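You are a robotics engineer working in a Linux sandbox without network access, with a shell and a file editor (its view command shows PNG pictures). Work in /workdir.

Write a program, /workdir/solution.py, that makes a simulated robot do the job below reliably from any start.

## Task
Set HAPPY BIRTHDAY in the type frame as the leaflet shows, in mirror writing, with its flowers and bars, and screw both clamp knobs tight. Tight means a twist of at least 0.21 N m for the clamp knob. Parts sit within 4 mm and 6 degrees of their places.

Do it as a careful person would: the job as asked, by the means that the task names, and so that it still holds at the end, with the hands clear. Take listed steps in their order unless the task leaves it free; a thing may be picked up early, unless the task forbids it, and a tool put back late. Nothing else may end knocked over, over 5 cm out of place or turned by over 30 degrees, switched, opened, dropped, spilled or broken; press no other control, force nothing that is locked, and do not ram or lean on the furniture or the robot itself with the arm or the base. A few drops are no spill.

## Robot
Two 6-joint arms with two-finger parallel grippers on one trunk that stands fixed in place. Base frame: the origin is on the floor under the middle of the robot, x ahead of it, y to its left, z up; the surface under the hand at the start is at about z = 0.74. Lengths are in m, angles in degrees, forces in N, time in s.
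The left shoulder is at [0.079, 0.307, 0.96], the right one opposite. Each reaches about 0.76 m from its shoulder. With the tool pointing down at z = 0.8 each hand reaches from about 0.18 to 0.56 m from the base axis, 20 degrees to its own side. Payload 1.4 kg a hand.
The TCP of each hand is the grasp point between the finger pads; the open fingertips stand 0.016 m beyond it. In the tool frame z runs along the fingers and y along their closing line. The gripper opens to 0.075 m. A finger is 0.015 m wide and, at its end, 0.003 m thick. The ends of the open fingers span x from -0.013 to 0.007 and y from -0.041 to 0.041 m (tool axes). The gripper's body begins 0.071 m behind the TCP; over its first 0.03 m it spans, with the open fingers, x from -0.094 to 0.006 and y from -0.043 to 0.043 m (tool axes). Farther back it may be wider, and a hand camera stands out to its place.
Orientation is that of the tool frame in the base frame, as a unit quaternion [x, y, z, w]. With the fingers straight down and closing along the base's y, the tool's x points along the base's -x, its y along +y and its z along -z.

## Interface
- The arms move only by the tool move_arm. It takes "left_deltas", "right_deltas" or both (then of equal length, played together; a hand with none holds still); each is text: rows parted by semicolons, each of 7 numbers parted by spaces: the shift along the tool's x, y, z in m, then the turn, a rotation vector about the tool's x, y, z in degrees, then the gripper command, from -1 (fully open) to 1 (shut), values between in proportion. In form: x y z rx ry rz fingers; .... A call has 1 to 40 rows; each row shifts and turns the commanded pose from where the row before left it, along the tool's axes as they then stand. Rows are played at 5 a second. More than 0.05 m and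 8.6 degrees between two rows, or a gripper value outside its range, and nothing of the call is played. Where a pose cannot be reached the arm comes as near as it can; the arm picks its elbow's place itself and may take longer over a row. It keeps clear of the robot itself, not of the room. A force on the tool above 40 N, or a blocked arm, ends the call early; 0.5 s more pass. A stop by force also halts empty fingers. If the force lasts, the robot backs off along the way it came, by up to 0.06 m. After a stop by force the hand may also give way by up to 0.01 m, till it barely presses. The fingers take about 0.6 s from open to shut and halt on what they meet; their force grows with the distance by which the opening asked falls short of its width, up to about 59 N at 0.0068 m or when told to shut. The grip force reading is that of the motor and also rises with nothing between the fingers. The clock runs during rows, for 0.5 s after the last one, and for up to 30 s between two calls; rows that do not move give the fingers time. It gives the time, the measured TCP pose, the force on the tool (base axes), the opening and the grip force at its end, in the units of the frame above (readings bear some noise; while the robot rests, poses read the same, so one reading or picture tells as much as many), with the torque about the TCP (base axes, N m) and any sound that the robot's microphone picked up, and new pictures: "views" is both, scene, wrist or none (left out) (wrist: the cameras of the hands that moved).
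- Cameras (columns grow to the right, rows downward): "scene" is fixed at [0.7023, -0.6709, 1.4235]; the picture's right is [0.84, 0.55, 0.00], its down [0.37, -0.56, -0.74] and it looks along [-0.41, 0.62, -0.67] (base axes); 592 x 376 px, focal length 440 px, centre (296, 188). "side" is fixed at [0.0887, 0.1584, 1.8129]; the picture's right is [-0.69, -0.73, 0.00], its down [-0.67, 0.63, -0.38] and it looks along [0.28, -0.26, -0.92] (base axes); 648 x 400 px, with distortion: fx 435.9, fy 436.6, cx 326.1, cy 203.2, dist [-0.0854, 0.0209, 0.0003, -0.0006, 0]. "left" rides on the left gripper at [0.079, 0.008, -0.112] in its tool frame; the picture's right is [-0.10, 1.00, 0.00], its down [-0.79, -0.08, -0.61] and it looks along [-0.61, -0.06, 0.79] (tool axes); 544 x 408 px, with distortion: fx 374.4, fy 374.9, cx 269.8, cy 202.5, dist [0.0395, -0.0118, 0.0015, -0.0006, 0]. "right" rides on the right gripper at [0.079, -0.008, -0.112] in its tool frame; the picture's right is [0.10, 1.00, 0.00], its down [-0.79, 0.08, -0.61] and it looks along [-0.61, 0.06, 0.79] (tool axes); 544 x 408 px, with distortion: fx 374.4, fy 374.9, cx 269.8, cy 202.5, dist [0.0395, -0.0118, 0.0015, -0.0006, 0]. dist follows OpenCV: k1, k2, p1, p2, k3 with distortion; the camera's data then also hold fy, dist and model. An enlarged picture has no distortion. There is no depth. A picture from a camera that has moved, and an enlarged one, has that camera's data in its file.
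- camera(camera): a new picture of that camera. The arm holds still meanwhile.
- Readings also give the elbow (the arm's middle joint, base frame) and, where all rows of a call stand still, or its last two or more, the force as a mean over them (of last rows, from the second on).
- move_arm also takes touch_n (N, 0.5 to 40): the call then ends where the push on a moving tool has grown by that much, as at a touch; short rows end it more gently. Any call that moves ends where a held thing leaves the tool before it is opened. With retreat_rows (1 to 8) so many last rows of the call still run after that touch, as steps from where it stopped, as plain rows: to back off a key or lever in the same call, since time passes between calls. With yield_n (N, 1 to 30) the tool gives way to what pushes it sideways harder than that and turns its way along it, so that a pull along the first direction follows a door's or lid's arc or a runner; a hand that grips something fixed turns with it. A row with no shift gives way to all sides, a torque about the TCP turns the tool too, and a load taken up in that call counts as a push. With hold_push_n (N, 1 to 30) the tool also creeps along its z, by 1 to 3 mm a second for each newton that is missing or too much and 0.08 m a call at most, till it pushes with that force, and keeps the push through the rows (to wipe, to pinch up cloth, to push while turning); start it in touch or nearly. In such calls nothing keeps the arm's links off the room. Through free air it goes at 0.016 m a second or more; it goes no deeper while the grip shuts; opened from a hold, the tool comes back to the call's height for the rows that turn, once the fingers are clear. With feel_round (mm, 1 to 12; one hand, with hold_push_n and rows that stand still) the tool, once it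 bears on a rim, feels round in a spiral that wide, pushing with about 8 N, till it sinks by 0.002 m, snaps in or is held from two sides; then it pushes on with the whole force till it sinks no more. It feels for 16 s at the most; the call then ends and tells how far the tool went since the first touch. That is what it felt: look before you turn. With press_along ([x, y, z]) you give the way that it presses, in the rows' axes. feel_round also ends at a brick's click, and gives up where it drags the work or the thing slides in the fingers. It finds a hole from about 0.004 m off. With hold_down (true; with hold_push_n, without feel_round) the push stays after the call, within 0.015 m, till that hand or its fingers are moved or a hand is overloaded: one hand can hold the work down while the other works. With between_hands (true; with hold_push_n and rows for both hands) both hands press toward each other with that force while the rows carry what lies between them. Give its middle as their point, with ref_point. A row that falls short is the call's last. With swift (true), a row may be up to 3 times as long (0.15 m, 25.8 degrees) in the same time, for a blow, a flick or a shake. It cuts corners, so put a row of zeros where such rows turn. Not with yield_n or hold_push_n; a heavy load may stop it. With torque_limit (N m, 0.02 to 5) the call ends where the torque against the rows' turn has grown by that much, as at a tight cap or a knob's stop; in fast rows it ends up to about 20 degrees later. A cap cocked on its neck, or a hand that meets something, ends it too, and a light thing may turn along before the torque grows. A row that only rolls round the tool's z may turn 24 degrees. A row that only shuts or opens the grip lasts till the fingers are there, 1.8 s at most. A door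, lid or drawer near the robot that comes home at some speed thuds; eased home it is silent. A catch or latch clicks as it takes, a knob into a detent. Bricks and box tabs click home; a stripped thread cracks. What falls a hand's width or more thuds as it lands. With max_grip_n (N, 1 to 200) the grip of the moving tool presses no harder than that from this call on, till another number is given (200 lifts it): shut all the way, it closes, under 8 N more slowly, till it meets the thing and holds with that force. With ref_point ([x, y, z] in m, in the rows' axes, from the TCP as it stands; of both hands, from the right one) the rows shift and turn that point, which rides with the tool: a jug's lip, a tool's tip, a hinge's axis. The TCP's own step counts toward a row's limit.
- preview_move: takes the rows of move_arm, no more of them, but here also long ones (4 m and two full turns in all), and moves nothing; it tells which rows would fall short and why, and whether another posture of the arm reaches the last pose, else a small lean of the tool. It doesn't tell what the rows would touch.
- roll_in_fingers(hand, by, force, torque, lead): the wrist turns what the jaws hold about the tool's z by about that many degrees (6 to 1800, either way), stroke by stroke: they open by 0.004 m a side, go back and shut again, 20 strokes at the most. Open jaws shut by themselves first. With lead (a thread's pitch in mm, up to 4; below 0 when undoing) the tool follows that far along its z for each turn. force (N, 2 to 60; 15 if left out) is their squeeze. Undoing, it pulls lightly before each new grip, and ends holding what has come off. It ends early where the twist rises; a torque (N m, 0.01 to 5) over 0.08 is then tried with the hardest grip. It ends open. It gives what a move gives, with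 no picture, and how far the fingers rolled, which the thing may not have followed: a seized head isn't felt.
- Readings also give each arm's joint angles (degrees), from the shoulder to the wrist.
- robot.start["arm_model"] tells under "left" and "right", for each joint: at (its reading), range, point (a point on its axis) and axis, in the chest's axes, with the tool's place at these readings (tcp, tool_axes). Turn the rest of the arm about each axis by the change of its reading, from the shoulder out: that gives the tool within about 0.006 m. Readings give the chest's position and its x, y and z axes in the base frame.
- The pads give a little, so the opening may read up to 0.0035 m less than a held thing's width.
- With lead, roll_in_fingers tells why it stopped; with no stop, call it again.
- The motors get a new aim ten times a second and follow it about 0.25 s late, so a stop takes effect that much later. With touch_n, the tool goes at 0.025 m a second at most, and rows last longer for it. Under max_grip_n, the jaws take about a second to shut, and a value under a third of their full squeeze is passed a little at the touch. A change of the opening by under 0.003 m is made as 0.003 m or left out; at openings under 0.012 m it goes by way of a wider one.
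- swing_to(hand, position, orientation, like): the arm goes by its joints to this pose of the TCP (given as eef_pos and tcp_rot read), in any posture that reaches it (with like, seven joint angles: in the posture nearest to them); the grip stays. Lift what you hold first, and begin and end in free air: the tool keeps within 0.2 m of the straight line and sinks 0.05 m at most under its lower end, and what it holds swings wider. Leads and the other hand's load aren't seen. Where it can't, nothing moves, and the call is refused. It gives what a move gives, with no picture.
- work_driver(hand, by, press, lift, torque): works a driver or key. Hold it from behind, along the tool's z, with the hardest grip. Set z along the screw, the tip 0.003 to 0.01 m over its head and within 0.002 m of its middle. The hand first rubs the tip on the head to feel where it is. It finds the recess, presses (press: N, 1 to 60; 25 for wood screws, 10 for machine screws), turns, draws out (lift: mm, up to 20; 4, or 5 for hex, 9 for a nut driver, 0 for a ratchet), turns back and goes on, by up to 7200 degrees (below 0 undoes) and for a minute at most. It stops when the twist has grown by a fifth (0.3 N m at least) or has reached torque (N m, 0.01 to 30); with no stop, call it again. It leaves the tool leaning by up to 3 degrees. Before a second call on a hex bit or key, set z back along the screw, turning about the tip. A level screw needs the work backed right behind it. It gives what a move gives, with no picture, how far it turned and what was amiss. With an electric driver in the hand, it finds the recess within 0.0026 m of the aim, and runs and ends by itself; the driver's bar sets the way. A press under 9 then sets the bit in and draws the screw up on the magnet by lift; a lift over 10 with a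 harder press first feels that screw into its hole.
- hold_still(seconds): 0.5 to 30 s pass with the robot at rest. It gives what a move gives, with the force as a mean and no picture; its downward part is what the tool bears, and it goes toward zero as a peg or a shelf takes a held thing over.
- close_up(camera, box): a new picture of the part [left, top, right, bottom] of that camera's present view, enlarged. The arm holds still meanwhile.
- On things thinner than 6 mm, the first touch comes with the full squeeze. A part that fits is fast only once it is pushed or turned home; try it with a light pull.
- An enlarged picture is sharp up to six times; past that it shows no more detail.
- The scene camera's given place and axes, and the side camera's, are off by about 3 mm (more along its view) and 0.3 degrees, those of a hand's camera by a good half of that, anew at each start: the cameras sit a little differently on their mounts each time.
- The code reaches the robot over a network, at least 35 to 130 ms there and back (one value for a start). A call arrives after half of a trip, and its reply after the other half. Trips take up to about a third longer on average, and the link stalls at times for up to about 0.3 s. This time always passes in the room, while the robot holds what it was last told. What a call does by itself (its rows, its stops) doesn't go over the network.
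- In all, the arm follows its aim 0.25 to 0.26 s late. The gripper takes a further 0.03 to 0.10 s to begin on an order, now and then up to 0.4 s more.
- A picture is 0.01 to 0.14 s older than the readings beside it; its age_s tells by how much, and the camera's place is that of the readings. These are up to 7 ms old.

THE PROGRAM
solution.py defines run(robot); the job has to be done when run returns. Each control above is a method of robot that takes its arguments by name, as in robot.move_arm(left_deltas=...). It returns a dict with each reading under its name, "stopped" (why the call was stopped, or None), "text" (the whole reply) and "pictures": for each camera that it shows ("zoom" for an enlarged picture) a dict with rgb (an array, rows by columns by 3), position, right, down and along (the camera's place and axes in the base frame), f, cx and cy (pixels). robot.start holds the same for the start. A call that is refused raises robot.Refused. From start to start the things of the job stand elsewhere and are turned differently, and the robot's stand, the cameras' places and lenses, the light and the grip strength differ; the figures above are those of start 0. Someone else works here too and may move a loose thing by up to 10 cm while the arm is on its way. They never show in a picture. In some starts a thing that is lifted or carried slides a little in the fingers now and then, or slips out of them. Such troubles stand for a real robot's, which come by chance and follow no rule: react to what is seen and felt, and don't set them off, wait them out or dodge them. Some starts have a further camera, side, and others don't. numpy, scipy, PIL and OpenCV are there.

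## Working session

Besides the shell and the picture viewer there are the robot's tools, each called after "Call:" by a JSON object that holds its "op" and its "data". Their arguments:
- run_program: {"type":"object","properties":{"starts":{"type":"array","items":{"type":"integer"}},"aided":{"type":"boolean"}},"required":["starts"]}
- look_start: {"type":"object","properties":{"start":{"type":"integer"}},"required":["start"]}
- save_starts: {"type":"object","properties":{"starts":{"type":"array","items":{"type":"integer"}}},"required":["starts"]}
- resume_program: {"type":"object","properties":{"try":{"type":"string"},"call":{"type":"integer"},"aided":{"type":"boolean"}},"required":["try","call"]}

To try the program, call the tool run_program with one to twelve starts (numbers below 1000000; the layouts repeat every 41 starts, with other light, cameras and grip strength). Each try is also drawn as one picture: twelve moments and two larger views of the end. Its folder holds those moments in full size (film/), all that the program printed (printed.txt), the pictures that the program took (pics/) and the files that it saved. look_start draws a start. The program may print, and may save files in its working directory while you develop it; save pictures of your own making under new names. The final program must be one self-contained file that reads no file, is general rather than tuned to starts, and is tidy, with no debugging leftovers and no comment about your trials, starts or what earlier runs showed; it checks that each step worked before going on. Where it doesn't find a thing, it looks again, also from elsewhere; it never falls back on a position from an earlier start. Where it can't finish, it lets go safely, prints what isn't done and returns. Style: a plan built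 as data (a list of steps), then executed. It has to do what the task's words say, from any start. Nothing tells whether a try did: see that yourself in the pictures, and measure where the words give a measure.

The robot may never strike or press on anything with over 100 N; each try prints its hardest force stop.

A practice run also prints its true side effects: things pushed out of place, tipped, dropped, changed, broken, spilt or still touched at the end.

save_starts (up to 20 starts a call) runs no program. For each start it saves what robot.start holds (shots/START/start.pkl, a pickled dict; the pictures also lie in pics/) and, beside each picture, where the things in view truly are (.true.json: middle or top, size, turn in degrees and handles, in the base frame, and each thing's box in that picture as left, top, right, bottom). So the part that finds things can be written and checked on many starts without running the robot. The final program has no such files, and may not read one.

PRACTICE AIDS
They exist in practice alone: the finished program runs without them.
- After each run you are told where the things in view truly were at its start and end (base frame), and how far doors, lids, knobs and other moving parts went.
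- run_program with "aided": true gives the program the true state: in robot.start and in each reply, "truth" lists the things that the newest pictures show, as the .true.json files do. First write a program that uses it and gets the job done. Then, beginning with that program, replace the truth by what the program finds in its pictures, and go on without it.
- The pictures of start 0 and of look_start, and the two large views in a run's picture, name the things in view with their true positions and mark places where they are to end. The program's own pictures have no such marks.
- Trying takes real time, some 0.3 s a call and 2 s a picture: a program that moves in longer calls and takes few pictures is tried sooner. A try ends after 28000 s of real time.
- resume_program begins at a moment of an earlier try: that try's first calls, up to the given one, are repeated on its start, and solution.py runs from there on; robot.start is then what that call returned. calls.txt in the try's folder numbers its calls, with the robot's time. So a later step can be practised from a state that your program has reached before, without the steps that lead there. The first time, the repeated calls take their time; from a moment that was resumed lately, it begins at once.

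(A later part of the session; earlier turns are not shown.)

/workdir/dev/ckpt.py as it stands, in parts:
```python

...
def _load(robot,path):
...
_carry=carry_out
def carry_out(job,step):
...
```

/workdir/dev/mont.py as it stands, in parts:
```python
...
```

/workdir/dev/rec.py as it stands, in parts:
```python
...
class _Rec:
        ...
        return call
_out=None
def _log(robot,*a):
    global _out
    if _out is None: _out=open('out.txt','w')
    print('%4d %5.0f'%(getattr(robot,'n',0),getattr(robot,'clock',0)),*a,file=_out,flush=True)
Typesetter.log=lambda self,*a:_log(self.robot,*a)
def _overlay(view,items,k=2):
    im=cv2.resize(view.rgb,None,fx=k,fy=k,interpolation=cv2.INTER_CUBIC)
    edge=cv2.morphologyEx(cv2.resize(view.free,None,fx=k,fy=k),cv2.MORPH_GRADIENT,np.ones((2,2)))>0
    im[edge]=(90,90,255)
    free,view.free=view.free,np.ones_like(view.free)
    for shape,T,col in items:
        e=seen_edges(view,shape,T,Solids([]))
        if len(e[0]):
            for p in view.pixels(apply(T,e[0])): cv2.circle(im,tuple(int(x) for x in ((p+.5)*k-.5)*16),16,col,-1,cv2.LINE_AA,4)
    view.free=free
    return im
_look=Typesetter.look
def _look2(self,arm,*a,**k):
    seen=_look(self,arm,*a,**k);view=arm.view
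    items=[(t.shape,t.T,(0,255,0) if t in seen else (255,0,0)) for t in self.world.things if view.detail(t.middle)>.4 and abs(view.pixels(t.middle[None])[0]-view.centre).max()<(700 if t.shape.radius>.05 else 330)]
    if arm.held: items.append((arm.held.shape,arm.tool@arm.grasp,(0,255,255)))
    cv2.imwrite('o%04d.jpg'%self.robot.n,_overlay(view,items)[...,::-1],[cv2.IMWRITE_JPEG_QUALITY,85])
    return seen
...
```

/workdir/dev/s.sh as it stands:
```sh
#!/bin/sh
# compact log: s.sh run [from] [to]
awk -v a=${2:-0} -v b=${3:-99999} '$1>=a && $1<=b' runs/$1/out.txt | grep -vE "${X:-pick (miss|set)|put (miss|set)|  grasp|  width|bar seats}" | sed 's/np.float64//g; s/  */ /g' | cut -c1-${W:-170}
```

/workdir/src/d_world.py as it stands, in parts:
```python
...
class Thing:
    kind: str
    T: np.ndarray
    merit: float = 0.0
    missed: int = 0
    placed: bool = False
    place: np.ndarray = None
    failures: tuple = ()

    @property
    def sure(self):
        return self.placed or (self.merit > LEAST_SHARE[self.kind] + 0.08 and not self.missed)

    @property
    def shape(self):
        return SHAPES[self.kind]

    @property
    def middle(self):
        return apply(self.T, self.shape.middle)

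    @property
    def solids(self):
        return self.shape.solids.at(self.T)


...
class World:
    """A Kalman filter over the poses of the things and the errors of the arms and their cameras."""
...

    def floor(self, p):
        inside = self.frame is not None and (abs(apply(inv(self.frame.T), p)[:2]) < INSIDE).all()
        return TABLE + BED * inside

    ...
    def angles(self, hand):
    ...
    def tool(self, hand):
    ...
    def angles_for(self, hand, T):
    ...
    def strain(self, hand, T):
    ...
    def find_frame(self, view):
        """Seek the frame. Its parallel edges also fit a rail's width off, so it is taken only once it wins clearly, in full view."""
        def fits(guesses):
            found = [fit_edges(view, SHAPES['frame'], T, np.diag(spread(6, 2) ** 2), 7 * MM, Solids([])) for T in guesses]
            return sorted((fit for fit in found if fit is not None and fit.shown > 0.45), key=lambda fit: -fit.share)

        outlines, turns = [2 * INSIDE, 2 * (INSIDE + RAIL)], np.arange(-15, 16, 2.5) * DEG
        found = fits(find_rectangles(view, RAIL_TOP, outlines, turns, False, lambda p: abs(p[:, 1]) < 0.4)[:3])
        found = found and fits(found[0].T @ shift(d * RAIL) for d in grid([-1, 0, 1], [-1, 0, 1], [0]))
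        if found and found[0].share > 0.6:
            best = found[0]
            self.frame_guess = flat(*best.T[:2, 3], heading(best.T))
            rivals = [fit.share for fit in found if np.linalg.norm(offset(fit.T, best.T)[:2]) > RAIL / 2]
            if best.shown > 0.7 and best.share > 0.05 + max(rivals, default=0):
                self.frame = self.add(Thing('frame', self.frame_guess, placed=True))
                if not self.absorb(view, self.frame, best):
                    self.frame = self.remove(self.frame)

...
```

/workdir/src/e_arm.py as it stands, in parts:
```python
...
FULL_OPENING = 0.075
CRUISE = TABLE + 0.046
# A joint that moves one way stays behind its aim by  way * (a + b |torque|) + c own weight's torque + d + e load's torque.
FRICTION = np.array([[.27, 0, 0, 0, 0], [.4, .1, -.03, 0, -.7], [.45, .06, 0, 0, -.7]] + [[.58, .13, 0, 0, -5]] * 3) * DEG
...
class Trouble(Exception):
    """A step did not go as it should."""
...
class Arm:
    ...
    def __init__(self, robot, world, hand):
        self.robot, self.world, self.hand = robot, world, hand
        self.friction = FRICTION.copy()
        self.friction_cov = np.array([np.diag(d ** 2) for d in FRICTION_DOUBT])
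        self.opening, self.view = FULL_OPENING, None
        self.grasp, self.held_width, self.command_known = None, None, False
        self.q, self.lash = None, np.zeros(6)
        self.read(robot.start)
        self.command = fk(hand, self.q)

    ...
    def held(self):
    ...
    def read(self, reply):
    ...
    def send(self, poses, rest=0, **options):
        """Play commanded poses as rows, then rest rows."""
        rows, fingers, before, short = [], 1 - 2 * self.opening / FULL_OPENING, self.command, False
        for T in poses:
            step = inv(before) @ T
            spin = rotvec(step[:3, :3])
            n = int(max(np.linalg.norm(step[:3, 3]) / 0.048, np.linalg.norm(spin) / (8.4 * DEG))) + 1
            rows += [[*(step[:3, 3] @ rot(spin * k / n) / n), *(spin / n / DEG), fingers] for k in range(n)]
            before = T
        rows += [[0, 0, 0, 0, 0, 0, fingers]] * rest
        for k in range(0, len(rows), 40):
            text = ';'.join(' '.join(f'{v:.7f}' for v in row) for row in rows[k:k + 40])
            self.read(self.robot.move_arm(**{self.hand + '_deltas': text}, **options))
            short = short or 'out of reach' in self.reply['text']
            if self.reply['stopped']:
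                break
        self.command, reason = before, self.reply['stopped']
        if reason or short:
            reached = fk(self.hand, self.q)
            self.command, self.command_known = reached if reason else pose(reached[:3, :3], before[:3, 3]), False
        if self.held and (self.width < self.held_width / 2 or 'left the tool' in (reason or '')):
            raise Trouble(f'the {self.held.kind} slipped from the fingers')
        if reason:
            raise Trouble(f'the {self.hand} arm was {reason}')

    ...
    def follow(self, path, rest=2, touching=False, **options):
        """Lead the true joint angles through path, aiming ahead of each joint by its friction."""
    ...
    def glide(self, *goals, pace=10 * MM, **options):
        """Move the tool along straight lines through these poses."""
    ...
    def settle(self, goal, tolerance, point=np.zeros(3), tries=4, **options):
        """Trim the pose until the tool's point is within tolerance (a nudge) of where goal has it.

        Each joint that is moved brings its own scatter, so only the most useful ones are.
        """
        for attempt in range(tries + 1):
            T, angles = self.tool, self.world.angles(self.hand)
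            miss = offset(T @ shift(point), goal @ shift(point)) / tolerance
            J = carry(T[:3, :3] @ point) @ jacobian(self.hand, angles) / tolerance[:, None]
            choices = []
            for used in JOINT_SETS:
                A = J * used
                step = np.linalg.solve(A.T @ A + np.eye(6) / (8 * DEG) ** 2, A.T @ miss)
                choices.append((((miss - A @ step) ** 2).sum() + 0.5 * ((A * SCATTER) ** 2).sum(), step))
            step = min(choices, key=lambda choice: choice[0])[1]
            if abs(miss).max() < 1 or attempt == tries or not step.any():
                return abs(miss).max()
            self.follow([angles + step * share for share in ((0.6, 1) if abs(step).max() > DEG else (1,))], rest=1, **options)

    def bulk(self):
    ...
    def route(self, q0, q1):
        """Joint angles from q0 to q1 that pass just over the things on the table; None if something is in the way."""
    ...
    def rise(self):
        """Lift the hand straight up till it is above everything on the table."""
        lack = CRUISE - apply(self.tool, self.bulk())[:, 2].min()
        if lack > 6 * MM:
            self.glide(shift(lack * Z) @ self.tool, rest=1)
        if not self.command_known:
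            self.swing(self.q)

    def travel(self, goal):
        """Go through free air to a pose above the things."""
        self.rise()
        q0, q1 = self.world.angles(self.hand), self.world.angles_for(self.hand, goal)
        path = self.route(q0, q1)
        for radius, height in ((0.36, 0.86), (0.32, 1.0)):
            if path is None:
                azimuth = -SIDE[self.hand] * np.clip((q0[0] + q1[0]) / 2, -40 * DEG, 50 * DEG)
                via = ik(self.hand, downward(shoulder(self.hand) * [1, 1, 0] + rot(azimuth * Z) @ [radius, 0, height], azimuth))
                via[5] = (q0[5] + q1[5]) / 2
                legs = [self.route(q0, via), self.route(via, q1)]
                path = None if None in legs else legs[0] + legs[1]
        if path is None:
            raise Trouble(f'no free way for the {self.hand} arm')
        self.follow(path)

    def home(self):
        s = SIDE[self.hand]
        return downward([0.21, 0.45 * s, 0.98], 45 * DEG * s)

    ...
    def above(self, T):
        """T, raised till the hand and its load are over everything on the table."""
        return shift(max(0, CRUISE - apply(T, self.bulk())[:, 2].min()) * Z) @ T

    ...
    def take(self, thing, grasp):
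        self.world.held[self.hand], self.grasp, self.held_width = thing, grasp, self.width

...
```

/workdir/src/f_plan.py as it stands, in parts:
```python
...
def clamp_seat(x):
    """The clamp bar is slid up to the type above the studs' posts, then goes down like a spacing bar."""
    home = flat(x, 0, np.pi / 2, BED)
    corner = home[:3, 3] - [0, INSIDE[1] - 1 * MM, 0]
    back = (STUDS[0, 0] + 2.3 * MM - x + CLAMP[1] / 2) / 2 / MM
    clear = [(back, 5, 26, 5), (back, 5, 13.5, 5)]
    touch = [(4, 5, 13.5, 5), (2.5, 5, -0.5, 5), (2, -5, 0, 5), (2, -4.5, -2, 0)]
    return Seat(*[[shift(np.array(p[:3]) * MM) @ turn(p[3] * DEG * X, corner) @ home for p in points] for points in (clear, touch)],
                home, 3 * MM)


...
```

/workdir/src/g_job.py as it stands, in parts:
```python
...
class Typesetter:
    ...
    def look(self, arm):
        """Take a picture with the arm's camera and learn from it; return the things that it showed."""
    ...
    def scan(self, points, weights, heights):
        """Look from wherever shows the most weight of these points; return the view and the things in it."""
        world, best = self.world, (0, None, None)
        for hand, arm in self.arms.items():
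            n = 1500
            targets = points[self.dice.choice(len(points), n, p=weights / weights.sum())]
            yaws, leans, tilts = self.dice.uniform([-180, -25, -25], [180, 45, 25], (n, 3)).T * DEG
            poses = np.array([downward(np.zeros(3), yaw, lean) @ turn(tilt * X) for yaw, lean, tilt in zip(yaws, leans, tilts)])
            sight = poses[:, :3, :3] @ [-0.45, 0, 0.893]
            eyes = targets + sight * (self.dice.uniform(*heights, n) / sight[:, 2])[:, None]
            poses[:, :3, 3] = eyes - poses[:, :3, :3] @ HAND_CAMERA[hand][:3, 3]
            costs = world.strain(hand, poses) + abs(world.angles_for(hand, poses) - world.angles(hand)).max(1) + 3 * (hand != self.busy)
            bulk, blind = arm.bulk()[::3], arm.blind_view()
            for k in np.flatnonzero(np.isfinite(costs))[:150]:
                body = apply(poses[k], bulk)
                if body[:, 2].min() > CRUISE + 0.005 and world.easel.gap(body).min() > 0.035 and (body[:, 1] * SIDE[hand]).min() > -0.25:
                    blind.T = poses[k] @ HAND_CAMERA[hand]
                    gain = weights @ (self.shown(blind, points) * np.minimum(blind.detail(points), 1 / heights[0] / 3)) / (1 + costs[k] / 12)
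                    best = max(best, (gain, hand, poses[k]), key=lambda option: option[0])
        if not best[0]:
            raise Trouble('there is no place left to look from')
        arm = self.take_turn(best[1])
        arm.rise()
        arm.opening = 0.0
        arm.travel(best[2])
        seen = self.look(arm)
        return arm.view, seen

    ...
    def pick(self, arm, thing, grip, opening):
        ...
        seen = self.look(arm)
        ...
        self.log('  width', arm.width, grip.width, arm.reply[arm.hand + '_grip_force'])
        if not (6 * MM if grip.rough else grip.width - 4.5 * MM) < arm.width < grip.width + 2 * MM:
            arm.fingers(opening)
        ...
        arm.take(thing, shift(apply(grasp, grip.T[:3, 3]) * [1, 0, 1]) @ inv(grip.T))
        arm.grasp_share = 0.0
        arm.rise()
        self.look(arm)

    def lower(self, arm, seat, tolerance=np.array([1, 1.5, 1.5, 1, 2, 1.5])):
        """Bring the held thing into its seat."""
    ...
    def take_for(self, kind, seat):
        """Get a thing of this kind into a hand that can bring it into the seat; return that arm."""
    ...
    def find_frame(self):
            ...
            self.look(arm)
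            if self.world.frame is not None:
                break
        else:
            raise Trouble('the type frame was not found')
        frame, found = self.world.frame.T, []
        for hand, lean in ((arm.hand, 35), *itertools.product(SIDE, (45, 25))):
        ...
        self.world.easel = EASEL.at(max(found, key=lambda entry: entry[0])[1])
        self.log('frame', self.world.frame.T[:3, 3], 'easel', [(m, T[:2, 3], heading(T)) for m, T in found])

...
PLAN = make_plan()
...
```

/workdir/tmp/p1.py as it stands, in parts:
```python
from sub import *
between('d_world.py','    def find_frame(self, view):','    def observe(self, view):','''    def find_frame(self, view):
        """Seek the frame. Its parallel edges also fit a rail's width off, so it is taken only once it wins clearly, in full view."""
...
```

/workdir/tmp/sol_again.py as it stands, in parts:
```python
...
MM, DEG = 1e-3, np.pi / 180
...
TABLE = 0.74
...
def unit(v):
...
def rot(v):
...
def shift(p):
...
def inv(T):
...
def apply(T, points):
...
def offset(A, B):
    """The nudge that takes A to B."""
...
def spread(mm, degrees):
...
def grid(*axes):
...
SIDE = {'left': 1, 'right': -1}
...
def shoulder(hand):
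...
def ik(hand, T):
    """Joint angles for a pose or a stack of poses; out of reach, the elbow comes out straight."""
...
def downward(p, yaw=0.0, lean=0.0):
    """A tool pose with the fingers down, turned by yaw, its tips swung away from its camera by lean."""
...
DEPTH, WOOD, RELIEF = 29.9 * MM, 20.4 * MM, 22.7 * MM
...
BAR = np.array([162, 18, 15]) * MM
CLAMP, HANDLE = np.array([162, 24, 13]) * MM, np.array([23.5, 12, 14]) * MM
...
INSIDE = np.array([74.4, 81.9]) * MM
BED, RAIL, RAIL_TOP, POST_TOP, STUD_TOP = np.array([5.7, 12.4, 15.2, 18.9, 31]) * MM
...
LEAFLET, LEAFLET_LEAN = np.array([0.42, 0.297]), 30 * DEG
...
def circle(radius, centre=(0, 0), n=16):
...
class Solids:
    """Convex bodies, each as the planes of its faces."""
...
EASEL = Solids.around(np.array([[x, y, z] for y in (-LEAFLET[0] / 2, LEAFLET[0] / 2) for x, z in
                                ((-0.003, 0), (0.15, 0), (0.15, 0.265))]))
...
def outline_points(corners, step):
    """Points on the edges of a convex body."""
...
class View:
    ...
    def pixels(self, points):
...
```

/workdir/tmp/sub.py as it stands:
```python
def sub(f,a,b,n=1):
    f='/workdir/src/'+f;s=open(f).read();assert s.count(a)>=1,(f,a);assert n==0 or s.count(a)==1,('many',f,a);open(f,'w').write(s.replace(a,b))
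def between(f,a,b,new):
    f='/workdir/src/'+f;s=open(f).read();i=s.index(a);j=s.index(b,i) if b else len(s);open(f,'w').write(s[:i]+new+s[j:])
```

```bash
cd /workdir; cat > tmp/p2.py <<'E'
from sub import *
sub('d_world.py',"""so it is taken only once it wins clearly, in full view.""","""so it is taken only once it wins clearly.""")
sub('d_world.py',"if best.shown > 0.7 and best.share > 0.05 + max(rivals, default=0):","if best.shown > 0.5 and best.share > 0.14 + max(rivals + [0.62]):")
sub('d_world.py','''    def floor(self, p):''','''    @property
    def cruise(self):
        """The height at which the hand and its load pass over everything on the table."""
        return max([TABLE + STUD_TOP] + [apply(thing.T, thing.shape.corners)[:, 2].max() for thing in self.things]) + 14 * MM

    def floor(self, p):''')
sub('e_arm.py',"CRUISE = TABLE + 0.046\n","")
sub('e_arm.py',"lack = CRUISE -","lack = self.world.cruise -")
sub('e_arm.py',"max(0, CRUISE -","max(0, self.world.cruise -")
sub('g_job.py',"> CRUISE + 0.005","> world.cruise + 0.005")
sub('e_arm.py',"""            raise Trouble(f'the {self.held.kind} slipped from the fingers')
""","""            self.dropped, self.world.held[self.hand] = self.held.kind, None
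            raise Trouble(f'the {self.dropped} slipped from the fingers')
""")
sub('e_arm.py',"self.grasp, self.held_width, self.command_known = None, None, False","self.grasp, self.grasp_share, self.held_width, self.dropped, self.command_known = None, 0.0, None, None, False")
sub('e_arm.py',"self.world.held[self.hand], self.grasp, self.held_width = thing, grasp, self.width","self.world.held[self.hand], self.grasp, self.grasp_share, self.held_width = thing, grasp, 0.0, self.width")
sub('g_job.py',"        arm.grasp_share = 0.0\n","")
sub('e_arm.py',"""        Each joint that is moved brings its own scatter, so only the most useful ones are.
        \"\"\"
""","""        Each joint that is moved brings its own scatter, so only the most useful ones are; one that sticks is urged harder.
        \"\"\"
        urge = np.zeros(6)
""")
sub('e_arm.py',"""            self.follow([angles + step * share for share in ((0.6, 1) if abs(step).max() > DEG else (1,))], rest=1, **options)
""","""            urge *= urge * step > 0
            self.follow([angles + (step + urge) * share for share in ((0.6, 1) if abs(step).max() > DEG else (1,))], rest=1, **options)
            stuck = (self.world.angles(self.hand) - angles) * step < 0.3 * step ** 2
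            urge = stuck * np.clip(urge + 0.7 * step, -0.8 * DEG, 0.8 * DEG)
""")
between('e_arm.py',"    def travel(self, goal):","    def home(self):",'''    def travel(self, goal):
        """Go through free air to a pose above the things, if need be drawing the hand in on the way."""
        self.rise()
        hand, base = self.hand, shoulder(self.hand) * [1, 1, 0]
        q0, q1 = self.world.angles(hand), self.world.angles_for(hand, goal)
        azimuth = -SIDE[hand] * np.clip((q0[0] + q1[0]) / 2, -40 * DEG, 50 * DEG)
        middles = [np.r_[ik(hand, downward(base + rot(azimuth * Z) @ p, azimuth))[:5], (q0[5] + q1[5]) / 2] for p in ([.36, 0, .86], [.32, 0, 1])]
        drawn = [[self.world.angles_for(hand, shift(d * unit((base - T[:3, 3]) * [1, 1, 0])) @ T) for T in (self.tool, goal)] for d in (0.08, 0.16)]
        detours = [[]] + [[q] for q in [*middles, *drawn[0], *drawn[1]]] + [[a, q, b] for (a, b), q in itertools.product(drawn, middles)]
        for vias in detours:
            stations = [q0, *vias, q1]
            legs = [self.route(a, b) for a, b in zip(stations, stations[1:])]
            if None not in legs and all(np.isfinite(strain(q)) for q in vias):
                return self.follow(sum(legs, []))
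        raise Trouble(f'no free way for the {hand} arm')

''')
sub('f_plan.py',"""    clear = [(back, 5, 26, 5), (back, 5, 13.5, 5)]
    touch = [(4, 5, 13.5, 5), (2.5, 5, -0.5, 5), (2, -5, 0, 5), (2, -4.5, -2, 0)]""","""    clear = [(back, 5, 30, 0), (back, 5, 17, 0)]
    touch = [(3.5, 5, 16, 0), (2, 5, -0.5, 4.8), (1.5, -5, 0, 4.8), (1.5, -4.5, -2, 0)]""")
sub('f_plan.py','"""The clamp bar is slid up to the type above the studs\' posts, then goes down like a spacing bar."""','"""The clamp bar is slid up level to the type, above the studs\' posts, then goes down like a spacing bar."""')
sub('g_job.py',"""            if self.world.frame is not None:
                break
        else:
            raise Trouble('the type frame was not found')
        frame, found = self.world.frame.T, []""","""            if self.world.frame_guess is not None:
                break
        else:
            raise Trouble('the type frame was not found')
        frame, found = self.world.frame_guess, []""")
sub('g_job.py',"""        self.log('frame', self""","""        for _ in range(8):
            if self.world.frame is None:
                points = apply(self.world.frame_guess, grid([-0.08, 0, 0.08], [-0.1, 0, 0.1], [BED]))
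                self.scan(points, self.dice.uniform(0.5, 1, len(points)), (0.27, 0.38))
        if self.world.frame is None:
            raise Trouble('the type frame was not seen clearly')
        self.log('frame', self""")
sub('g_job.py',"grip.width - 4.5 * MM","grip.width - 2.8 * MM")
E
cd tmp; python3 p2.py; cd ..; cat > dev/resume.py <<'E'

def run(robot):
    t0=_time.time();rec=_Rec(robot)
    try:
        job,k=_load(rec,open('/workdir/tmp/resume.txt').read().split()[0])
        for a in job.arms.values(): a.__dict__.setdefault('dropped',None)
        exec(open('/workdir/tmp/hook.py').read(),globals(),{'job':job,'k':k})
    except Exception: _log(rec,_tb.format_exc());print(_tb.format_exc()[-300:])
    print('%.0f s'%(_time.time()-t0))
def steps(job,a,b):
    for step in PLAN[a:b]:
        job.log('==',step[0])
        t=carry_out(job,step)
        if t: print('stopped',t);return
E
python3 - <<'E'
s=open('/workdir/dev/rec.py').read()
s=s.replace("    view.free=free\n    return im","    view.free=free\n    return im").replace("    cv2.imwrite('o%04d.jpg'%self.robot.n,_overlay(view,items)[...,::-1]","    im=_overlay(view,items)\n    if self.world.easel.bodies and hasattr(self.world,'easel_T'):\n        for p in view.pixels(apply(self.world.easel_T,outline_points(EASEL_CORNERS,.01))): cv2.circle(im,tuple(int(x) for x in np.clip(p*2,-9,9999)),2,(255,0,255),-1)\n    cv2.imwrite('o%04d.jpg'%self.robot.n,im[...,::-1]")
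s=s.replace("_out=None\n","_out=None\nEASEL_CORNERS=np.array([[x, y, z] for y in (-LEAFLET[0] / 2, LEAFLET[0] / 2) for x, z in ((-0.003, 0), (0.15, 0), (0.15, 0.265))])\n_at=Solids.at\ndef _at2(s,T):\n    if s is EASEL: World.easel_T=T\n    return _at(s,T)\nSolids.at=_at2\n",1)
open('/workdir/dev/rec.py','w').write(s)
E
echo /workdir/runs/019_start6/s0500.pkl > tmp/resume.txt
cat > tmp/hook.py <<'E'
x=INSIDE[0]-2*(BAR[1]+DEPTH)-CLAMP[1]/2
seat=clamp_seat(x)
arm=job.take_for('clamp',seat)
import copy
for variant in range(3):
    s=copy.copy(seat);s.touch=seat.touch[:1]
    if variant==0:
        job.lower(arm,s);job.look(arm)
        for T in seat.touch[1:]:
            arm.glide(job.world.frame.T@T@inv(arm.grasp),pace=4*MM,touching=True);job.look(arm)
            job.log('  way',(offset(job.world.frame.T@T,arm.tool@arm.grasp)/spread(1,1)).round(1),arm.reply[arm.hand+'_contact_force'])
    else: job.lower(arm,seat);job.look(arm)
    arm.rise()
E
sh dev/build.sh dev/rec.py dev/ckpt.py dev/resume.py
```

```text
(no output)
```

Call:
{"op": "resume_program", "data": {"try": "019_start6", "call": 500}}

```text
start 6: the program ran to its end; ended at 964 s after 49 calls; force stops 0; side effects: lp lock bar is still touched; picture: runs/020_start6/film.png
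truly, at the start (base frame, m): flower type block middle [0.565, -0.027, 0.752], turned 86.0 degrees; letter h type block middle [0.204, -0.195, 0.752], turned 88.0 degrees; letter a type block middle [0.346, 0.314, 0.752], turned -146.0 degrees; letter p type block middle [0.292, -0.387, 0.752], turned 179.0 degrees; letter p type block middle [0.313, -0.289, 0.752], turned 122.0 degrees; letter y type block middle [0.399, 0.372, 0.752], turned 94.0 degrees; flower type block middle [0.367, 0.224, 0.752], turned 63.0 degrees; letter b type block middle [0.238, 0.27, 0.752], turned -169.0 degrees; letter i type block middle [0.267, -0.037, 0.752], turned 158.0 degrees; letter r type block middle [0.592, 0.36, 0.752], turned 171.0 degrees; letter t type block middle [0.229, 0.021, 0.752], turned -48.0 degrees; letter h type block middle [0.286, 0.331, 0.752], turned 0.0 degrees; letter d type block middle [0.409, -0.163, 0.752], turned 52.0 degrees; letter a type block middle [0.283, 0.085, 0.752], turned 26.0 degrees; letter y type block middle [0.556, 0.093, 0.752], turned 11.0 degrees; spacing bar middle [0.498, 0.21, 0.747], turned -86.0 degrees
truly, at the end (base frame, m): flower type block middle [0.458, 0.066, 0.758], turned 90.0 degrees; letter h type block middle [0.41, 0.002, 0.758], turned 90.0 degrees; letter a type block middle [0.41, 0.046, 0.758], turned -90.0 degrees; letter p type block middle [0.458, 0.02, 0.758], turned -90.0 degrees; letter p type block middle [0.458, 0.001, 0.758], turned -90.0 degrees; letter y type block middle [0.458, 0.041, 0.758], turned -90.0 degrees; flower type block middle [0.458, -0.068, 0.758], turned -90.0 degrees; letter b type block middle [0.41, -0.072, 0.758], turned -90.0 degrees; letter i type block middle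 [0.41, -0.055, 0.758], turned -90.0 degrees; letter r type block middle [0.41, -0.038, 0.758], turned -90.0 degrees; letter t type block middle [0.41, -0.018, 0.758], turned -90.0 degrees; letter h type block middle [0.458, -0.043, 0.758], turned -90.0 degrees; letter d type block middle [0.41, 0.024, 0.758], turned -90.0 degrees; letter a type block middle [0.458, -0.02, 0.758], turned -90.0 degrees; letter y type block middle [0.41, 0.07, 0.758], turned -90.0 degrees; spacing bar middle [0.482, 0.0, 0.753], turned -90.0 degrees
126 s
```

```bash
cd /workdir; X='  grasp' dev/s.sh 020_start6; ls runs/020_start6/o*; tail -3 runs/020_start6/calls.txt;  python3 dev/mont.py 3 0.55 $(ls runs/020_start6/o*.jpg | sed -n '7,10p;14p;18p')
```

```text
 500 0 move clamp right cost 1.5 direct [ 0.573 -0.157] [ 0. 7.134 32.356] [-0. -0.5 -0.866] 0.041499999999999995
 505 905 pick miss True [-1.4 -1.2 -0. -0. 0. -0. ]
 505 905 pick set [-1.4 -1.2 -0. -0. 0. -0. ]
 506 906 width 0.0234 0.0235 58.1
 512 914 put miss [-0.7 0.3 0.8 0. 0.4 -0.1]
 512 914 put set [-0.7 0.3 0.8 0. 0.4 -0.1]
 514 916 put miss [ 0.2 0.6 -0.6 -0.1 0.2 0.1]
 514 916 put set [ 0.2 0.6 -0.6 -0.1 0.2 0.1]
 515 918 put down [-5.1 1.5 -3. -0.1 0.6 0.2]
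 518 920 way [-3.8 -0.1 1.5 -0.6 0.2 0.1] [0.4, 3.9, -1.6]
 520 923 way [-3.3 5.8 2.5 0.4 0.1 0.4] [0.0, 3.8, -0.9]
 522 925 way [-3.3 4.1 3.9 0.2 0.3 0.5] [-3.8, -2.9, 2.3]
 527 931 put miss [ 0.6 -0.9 0.1 -0.2 -0. -0.2]
 527 931 put set [ 0.6 -0.9 0.1 -0.2 -0. -0.2]
 529 934 put miss [ 2.1 0.5 7.6 -0.1 -0.5 -0.2]
 533 939 put set [ 2.7 0.1 6.6 -0.3 -0.6 -0.3]
 534 944 put down [ 0.4 8.7 24.8 1.2 -0.9 0.1]
 540 950 put miss [ 0.8 0. -1.7 0.1 -0. -0.3]
 540 950 put set [ 0.8 0. -1.7 0.1 -0. -0.3]
 542 952 put miss [ 4.5 5.2 7.2 1. -0.8 -0.1]
 546 957 put set [ 4.4 5.3 6.7 0.8 -0.5 -0.6]
 547 962 put down [11.9 9.7 25. 1.3 -3.2 0.2]
runs/020_start6/o0503.jpg
runs/020_start6/o0505.jpg
runs/020_start6/o0508.jpg
runs/020_start6/o0510.jpg
runs/020_start6/o0512.jpg
runs/020_start6/o0514.jpg
runs/020_start6/o0516.jpg
runs/020_start6/o0518.jpg
runs/020_start6/o0520.jpg
runs/020_start6/o0522.jpg
runs/020_start6/o0525.jpg
runs/020_start6/o0527.jpg
runs/020_start6/o0529.jpg
runs/020_start6/o0535.jpg
runs/020_start6/o0538.jpg
runs/020_start6/o0540.jpg
runs/020_start6/o0542.jpg
runs/020_start6/o0548.jpg
runs/020_start6/out.txt
547 961.5 s move_arm
548 961.5 s camera
549 963.5 s move_arm
```

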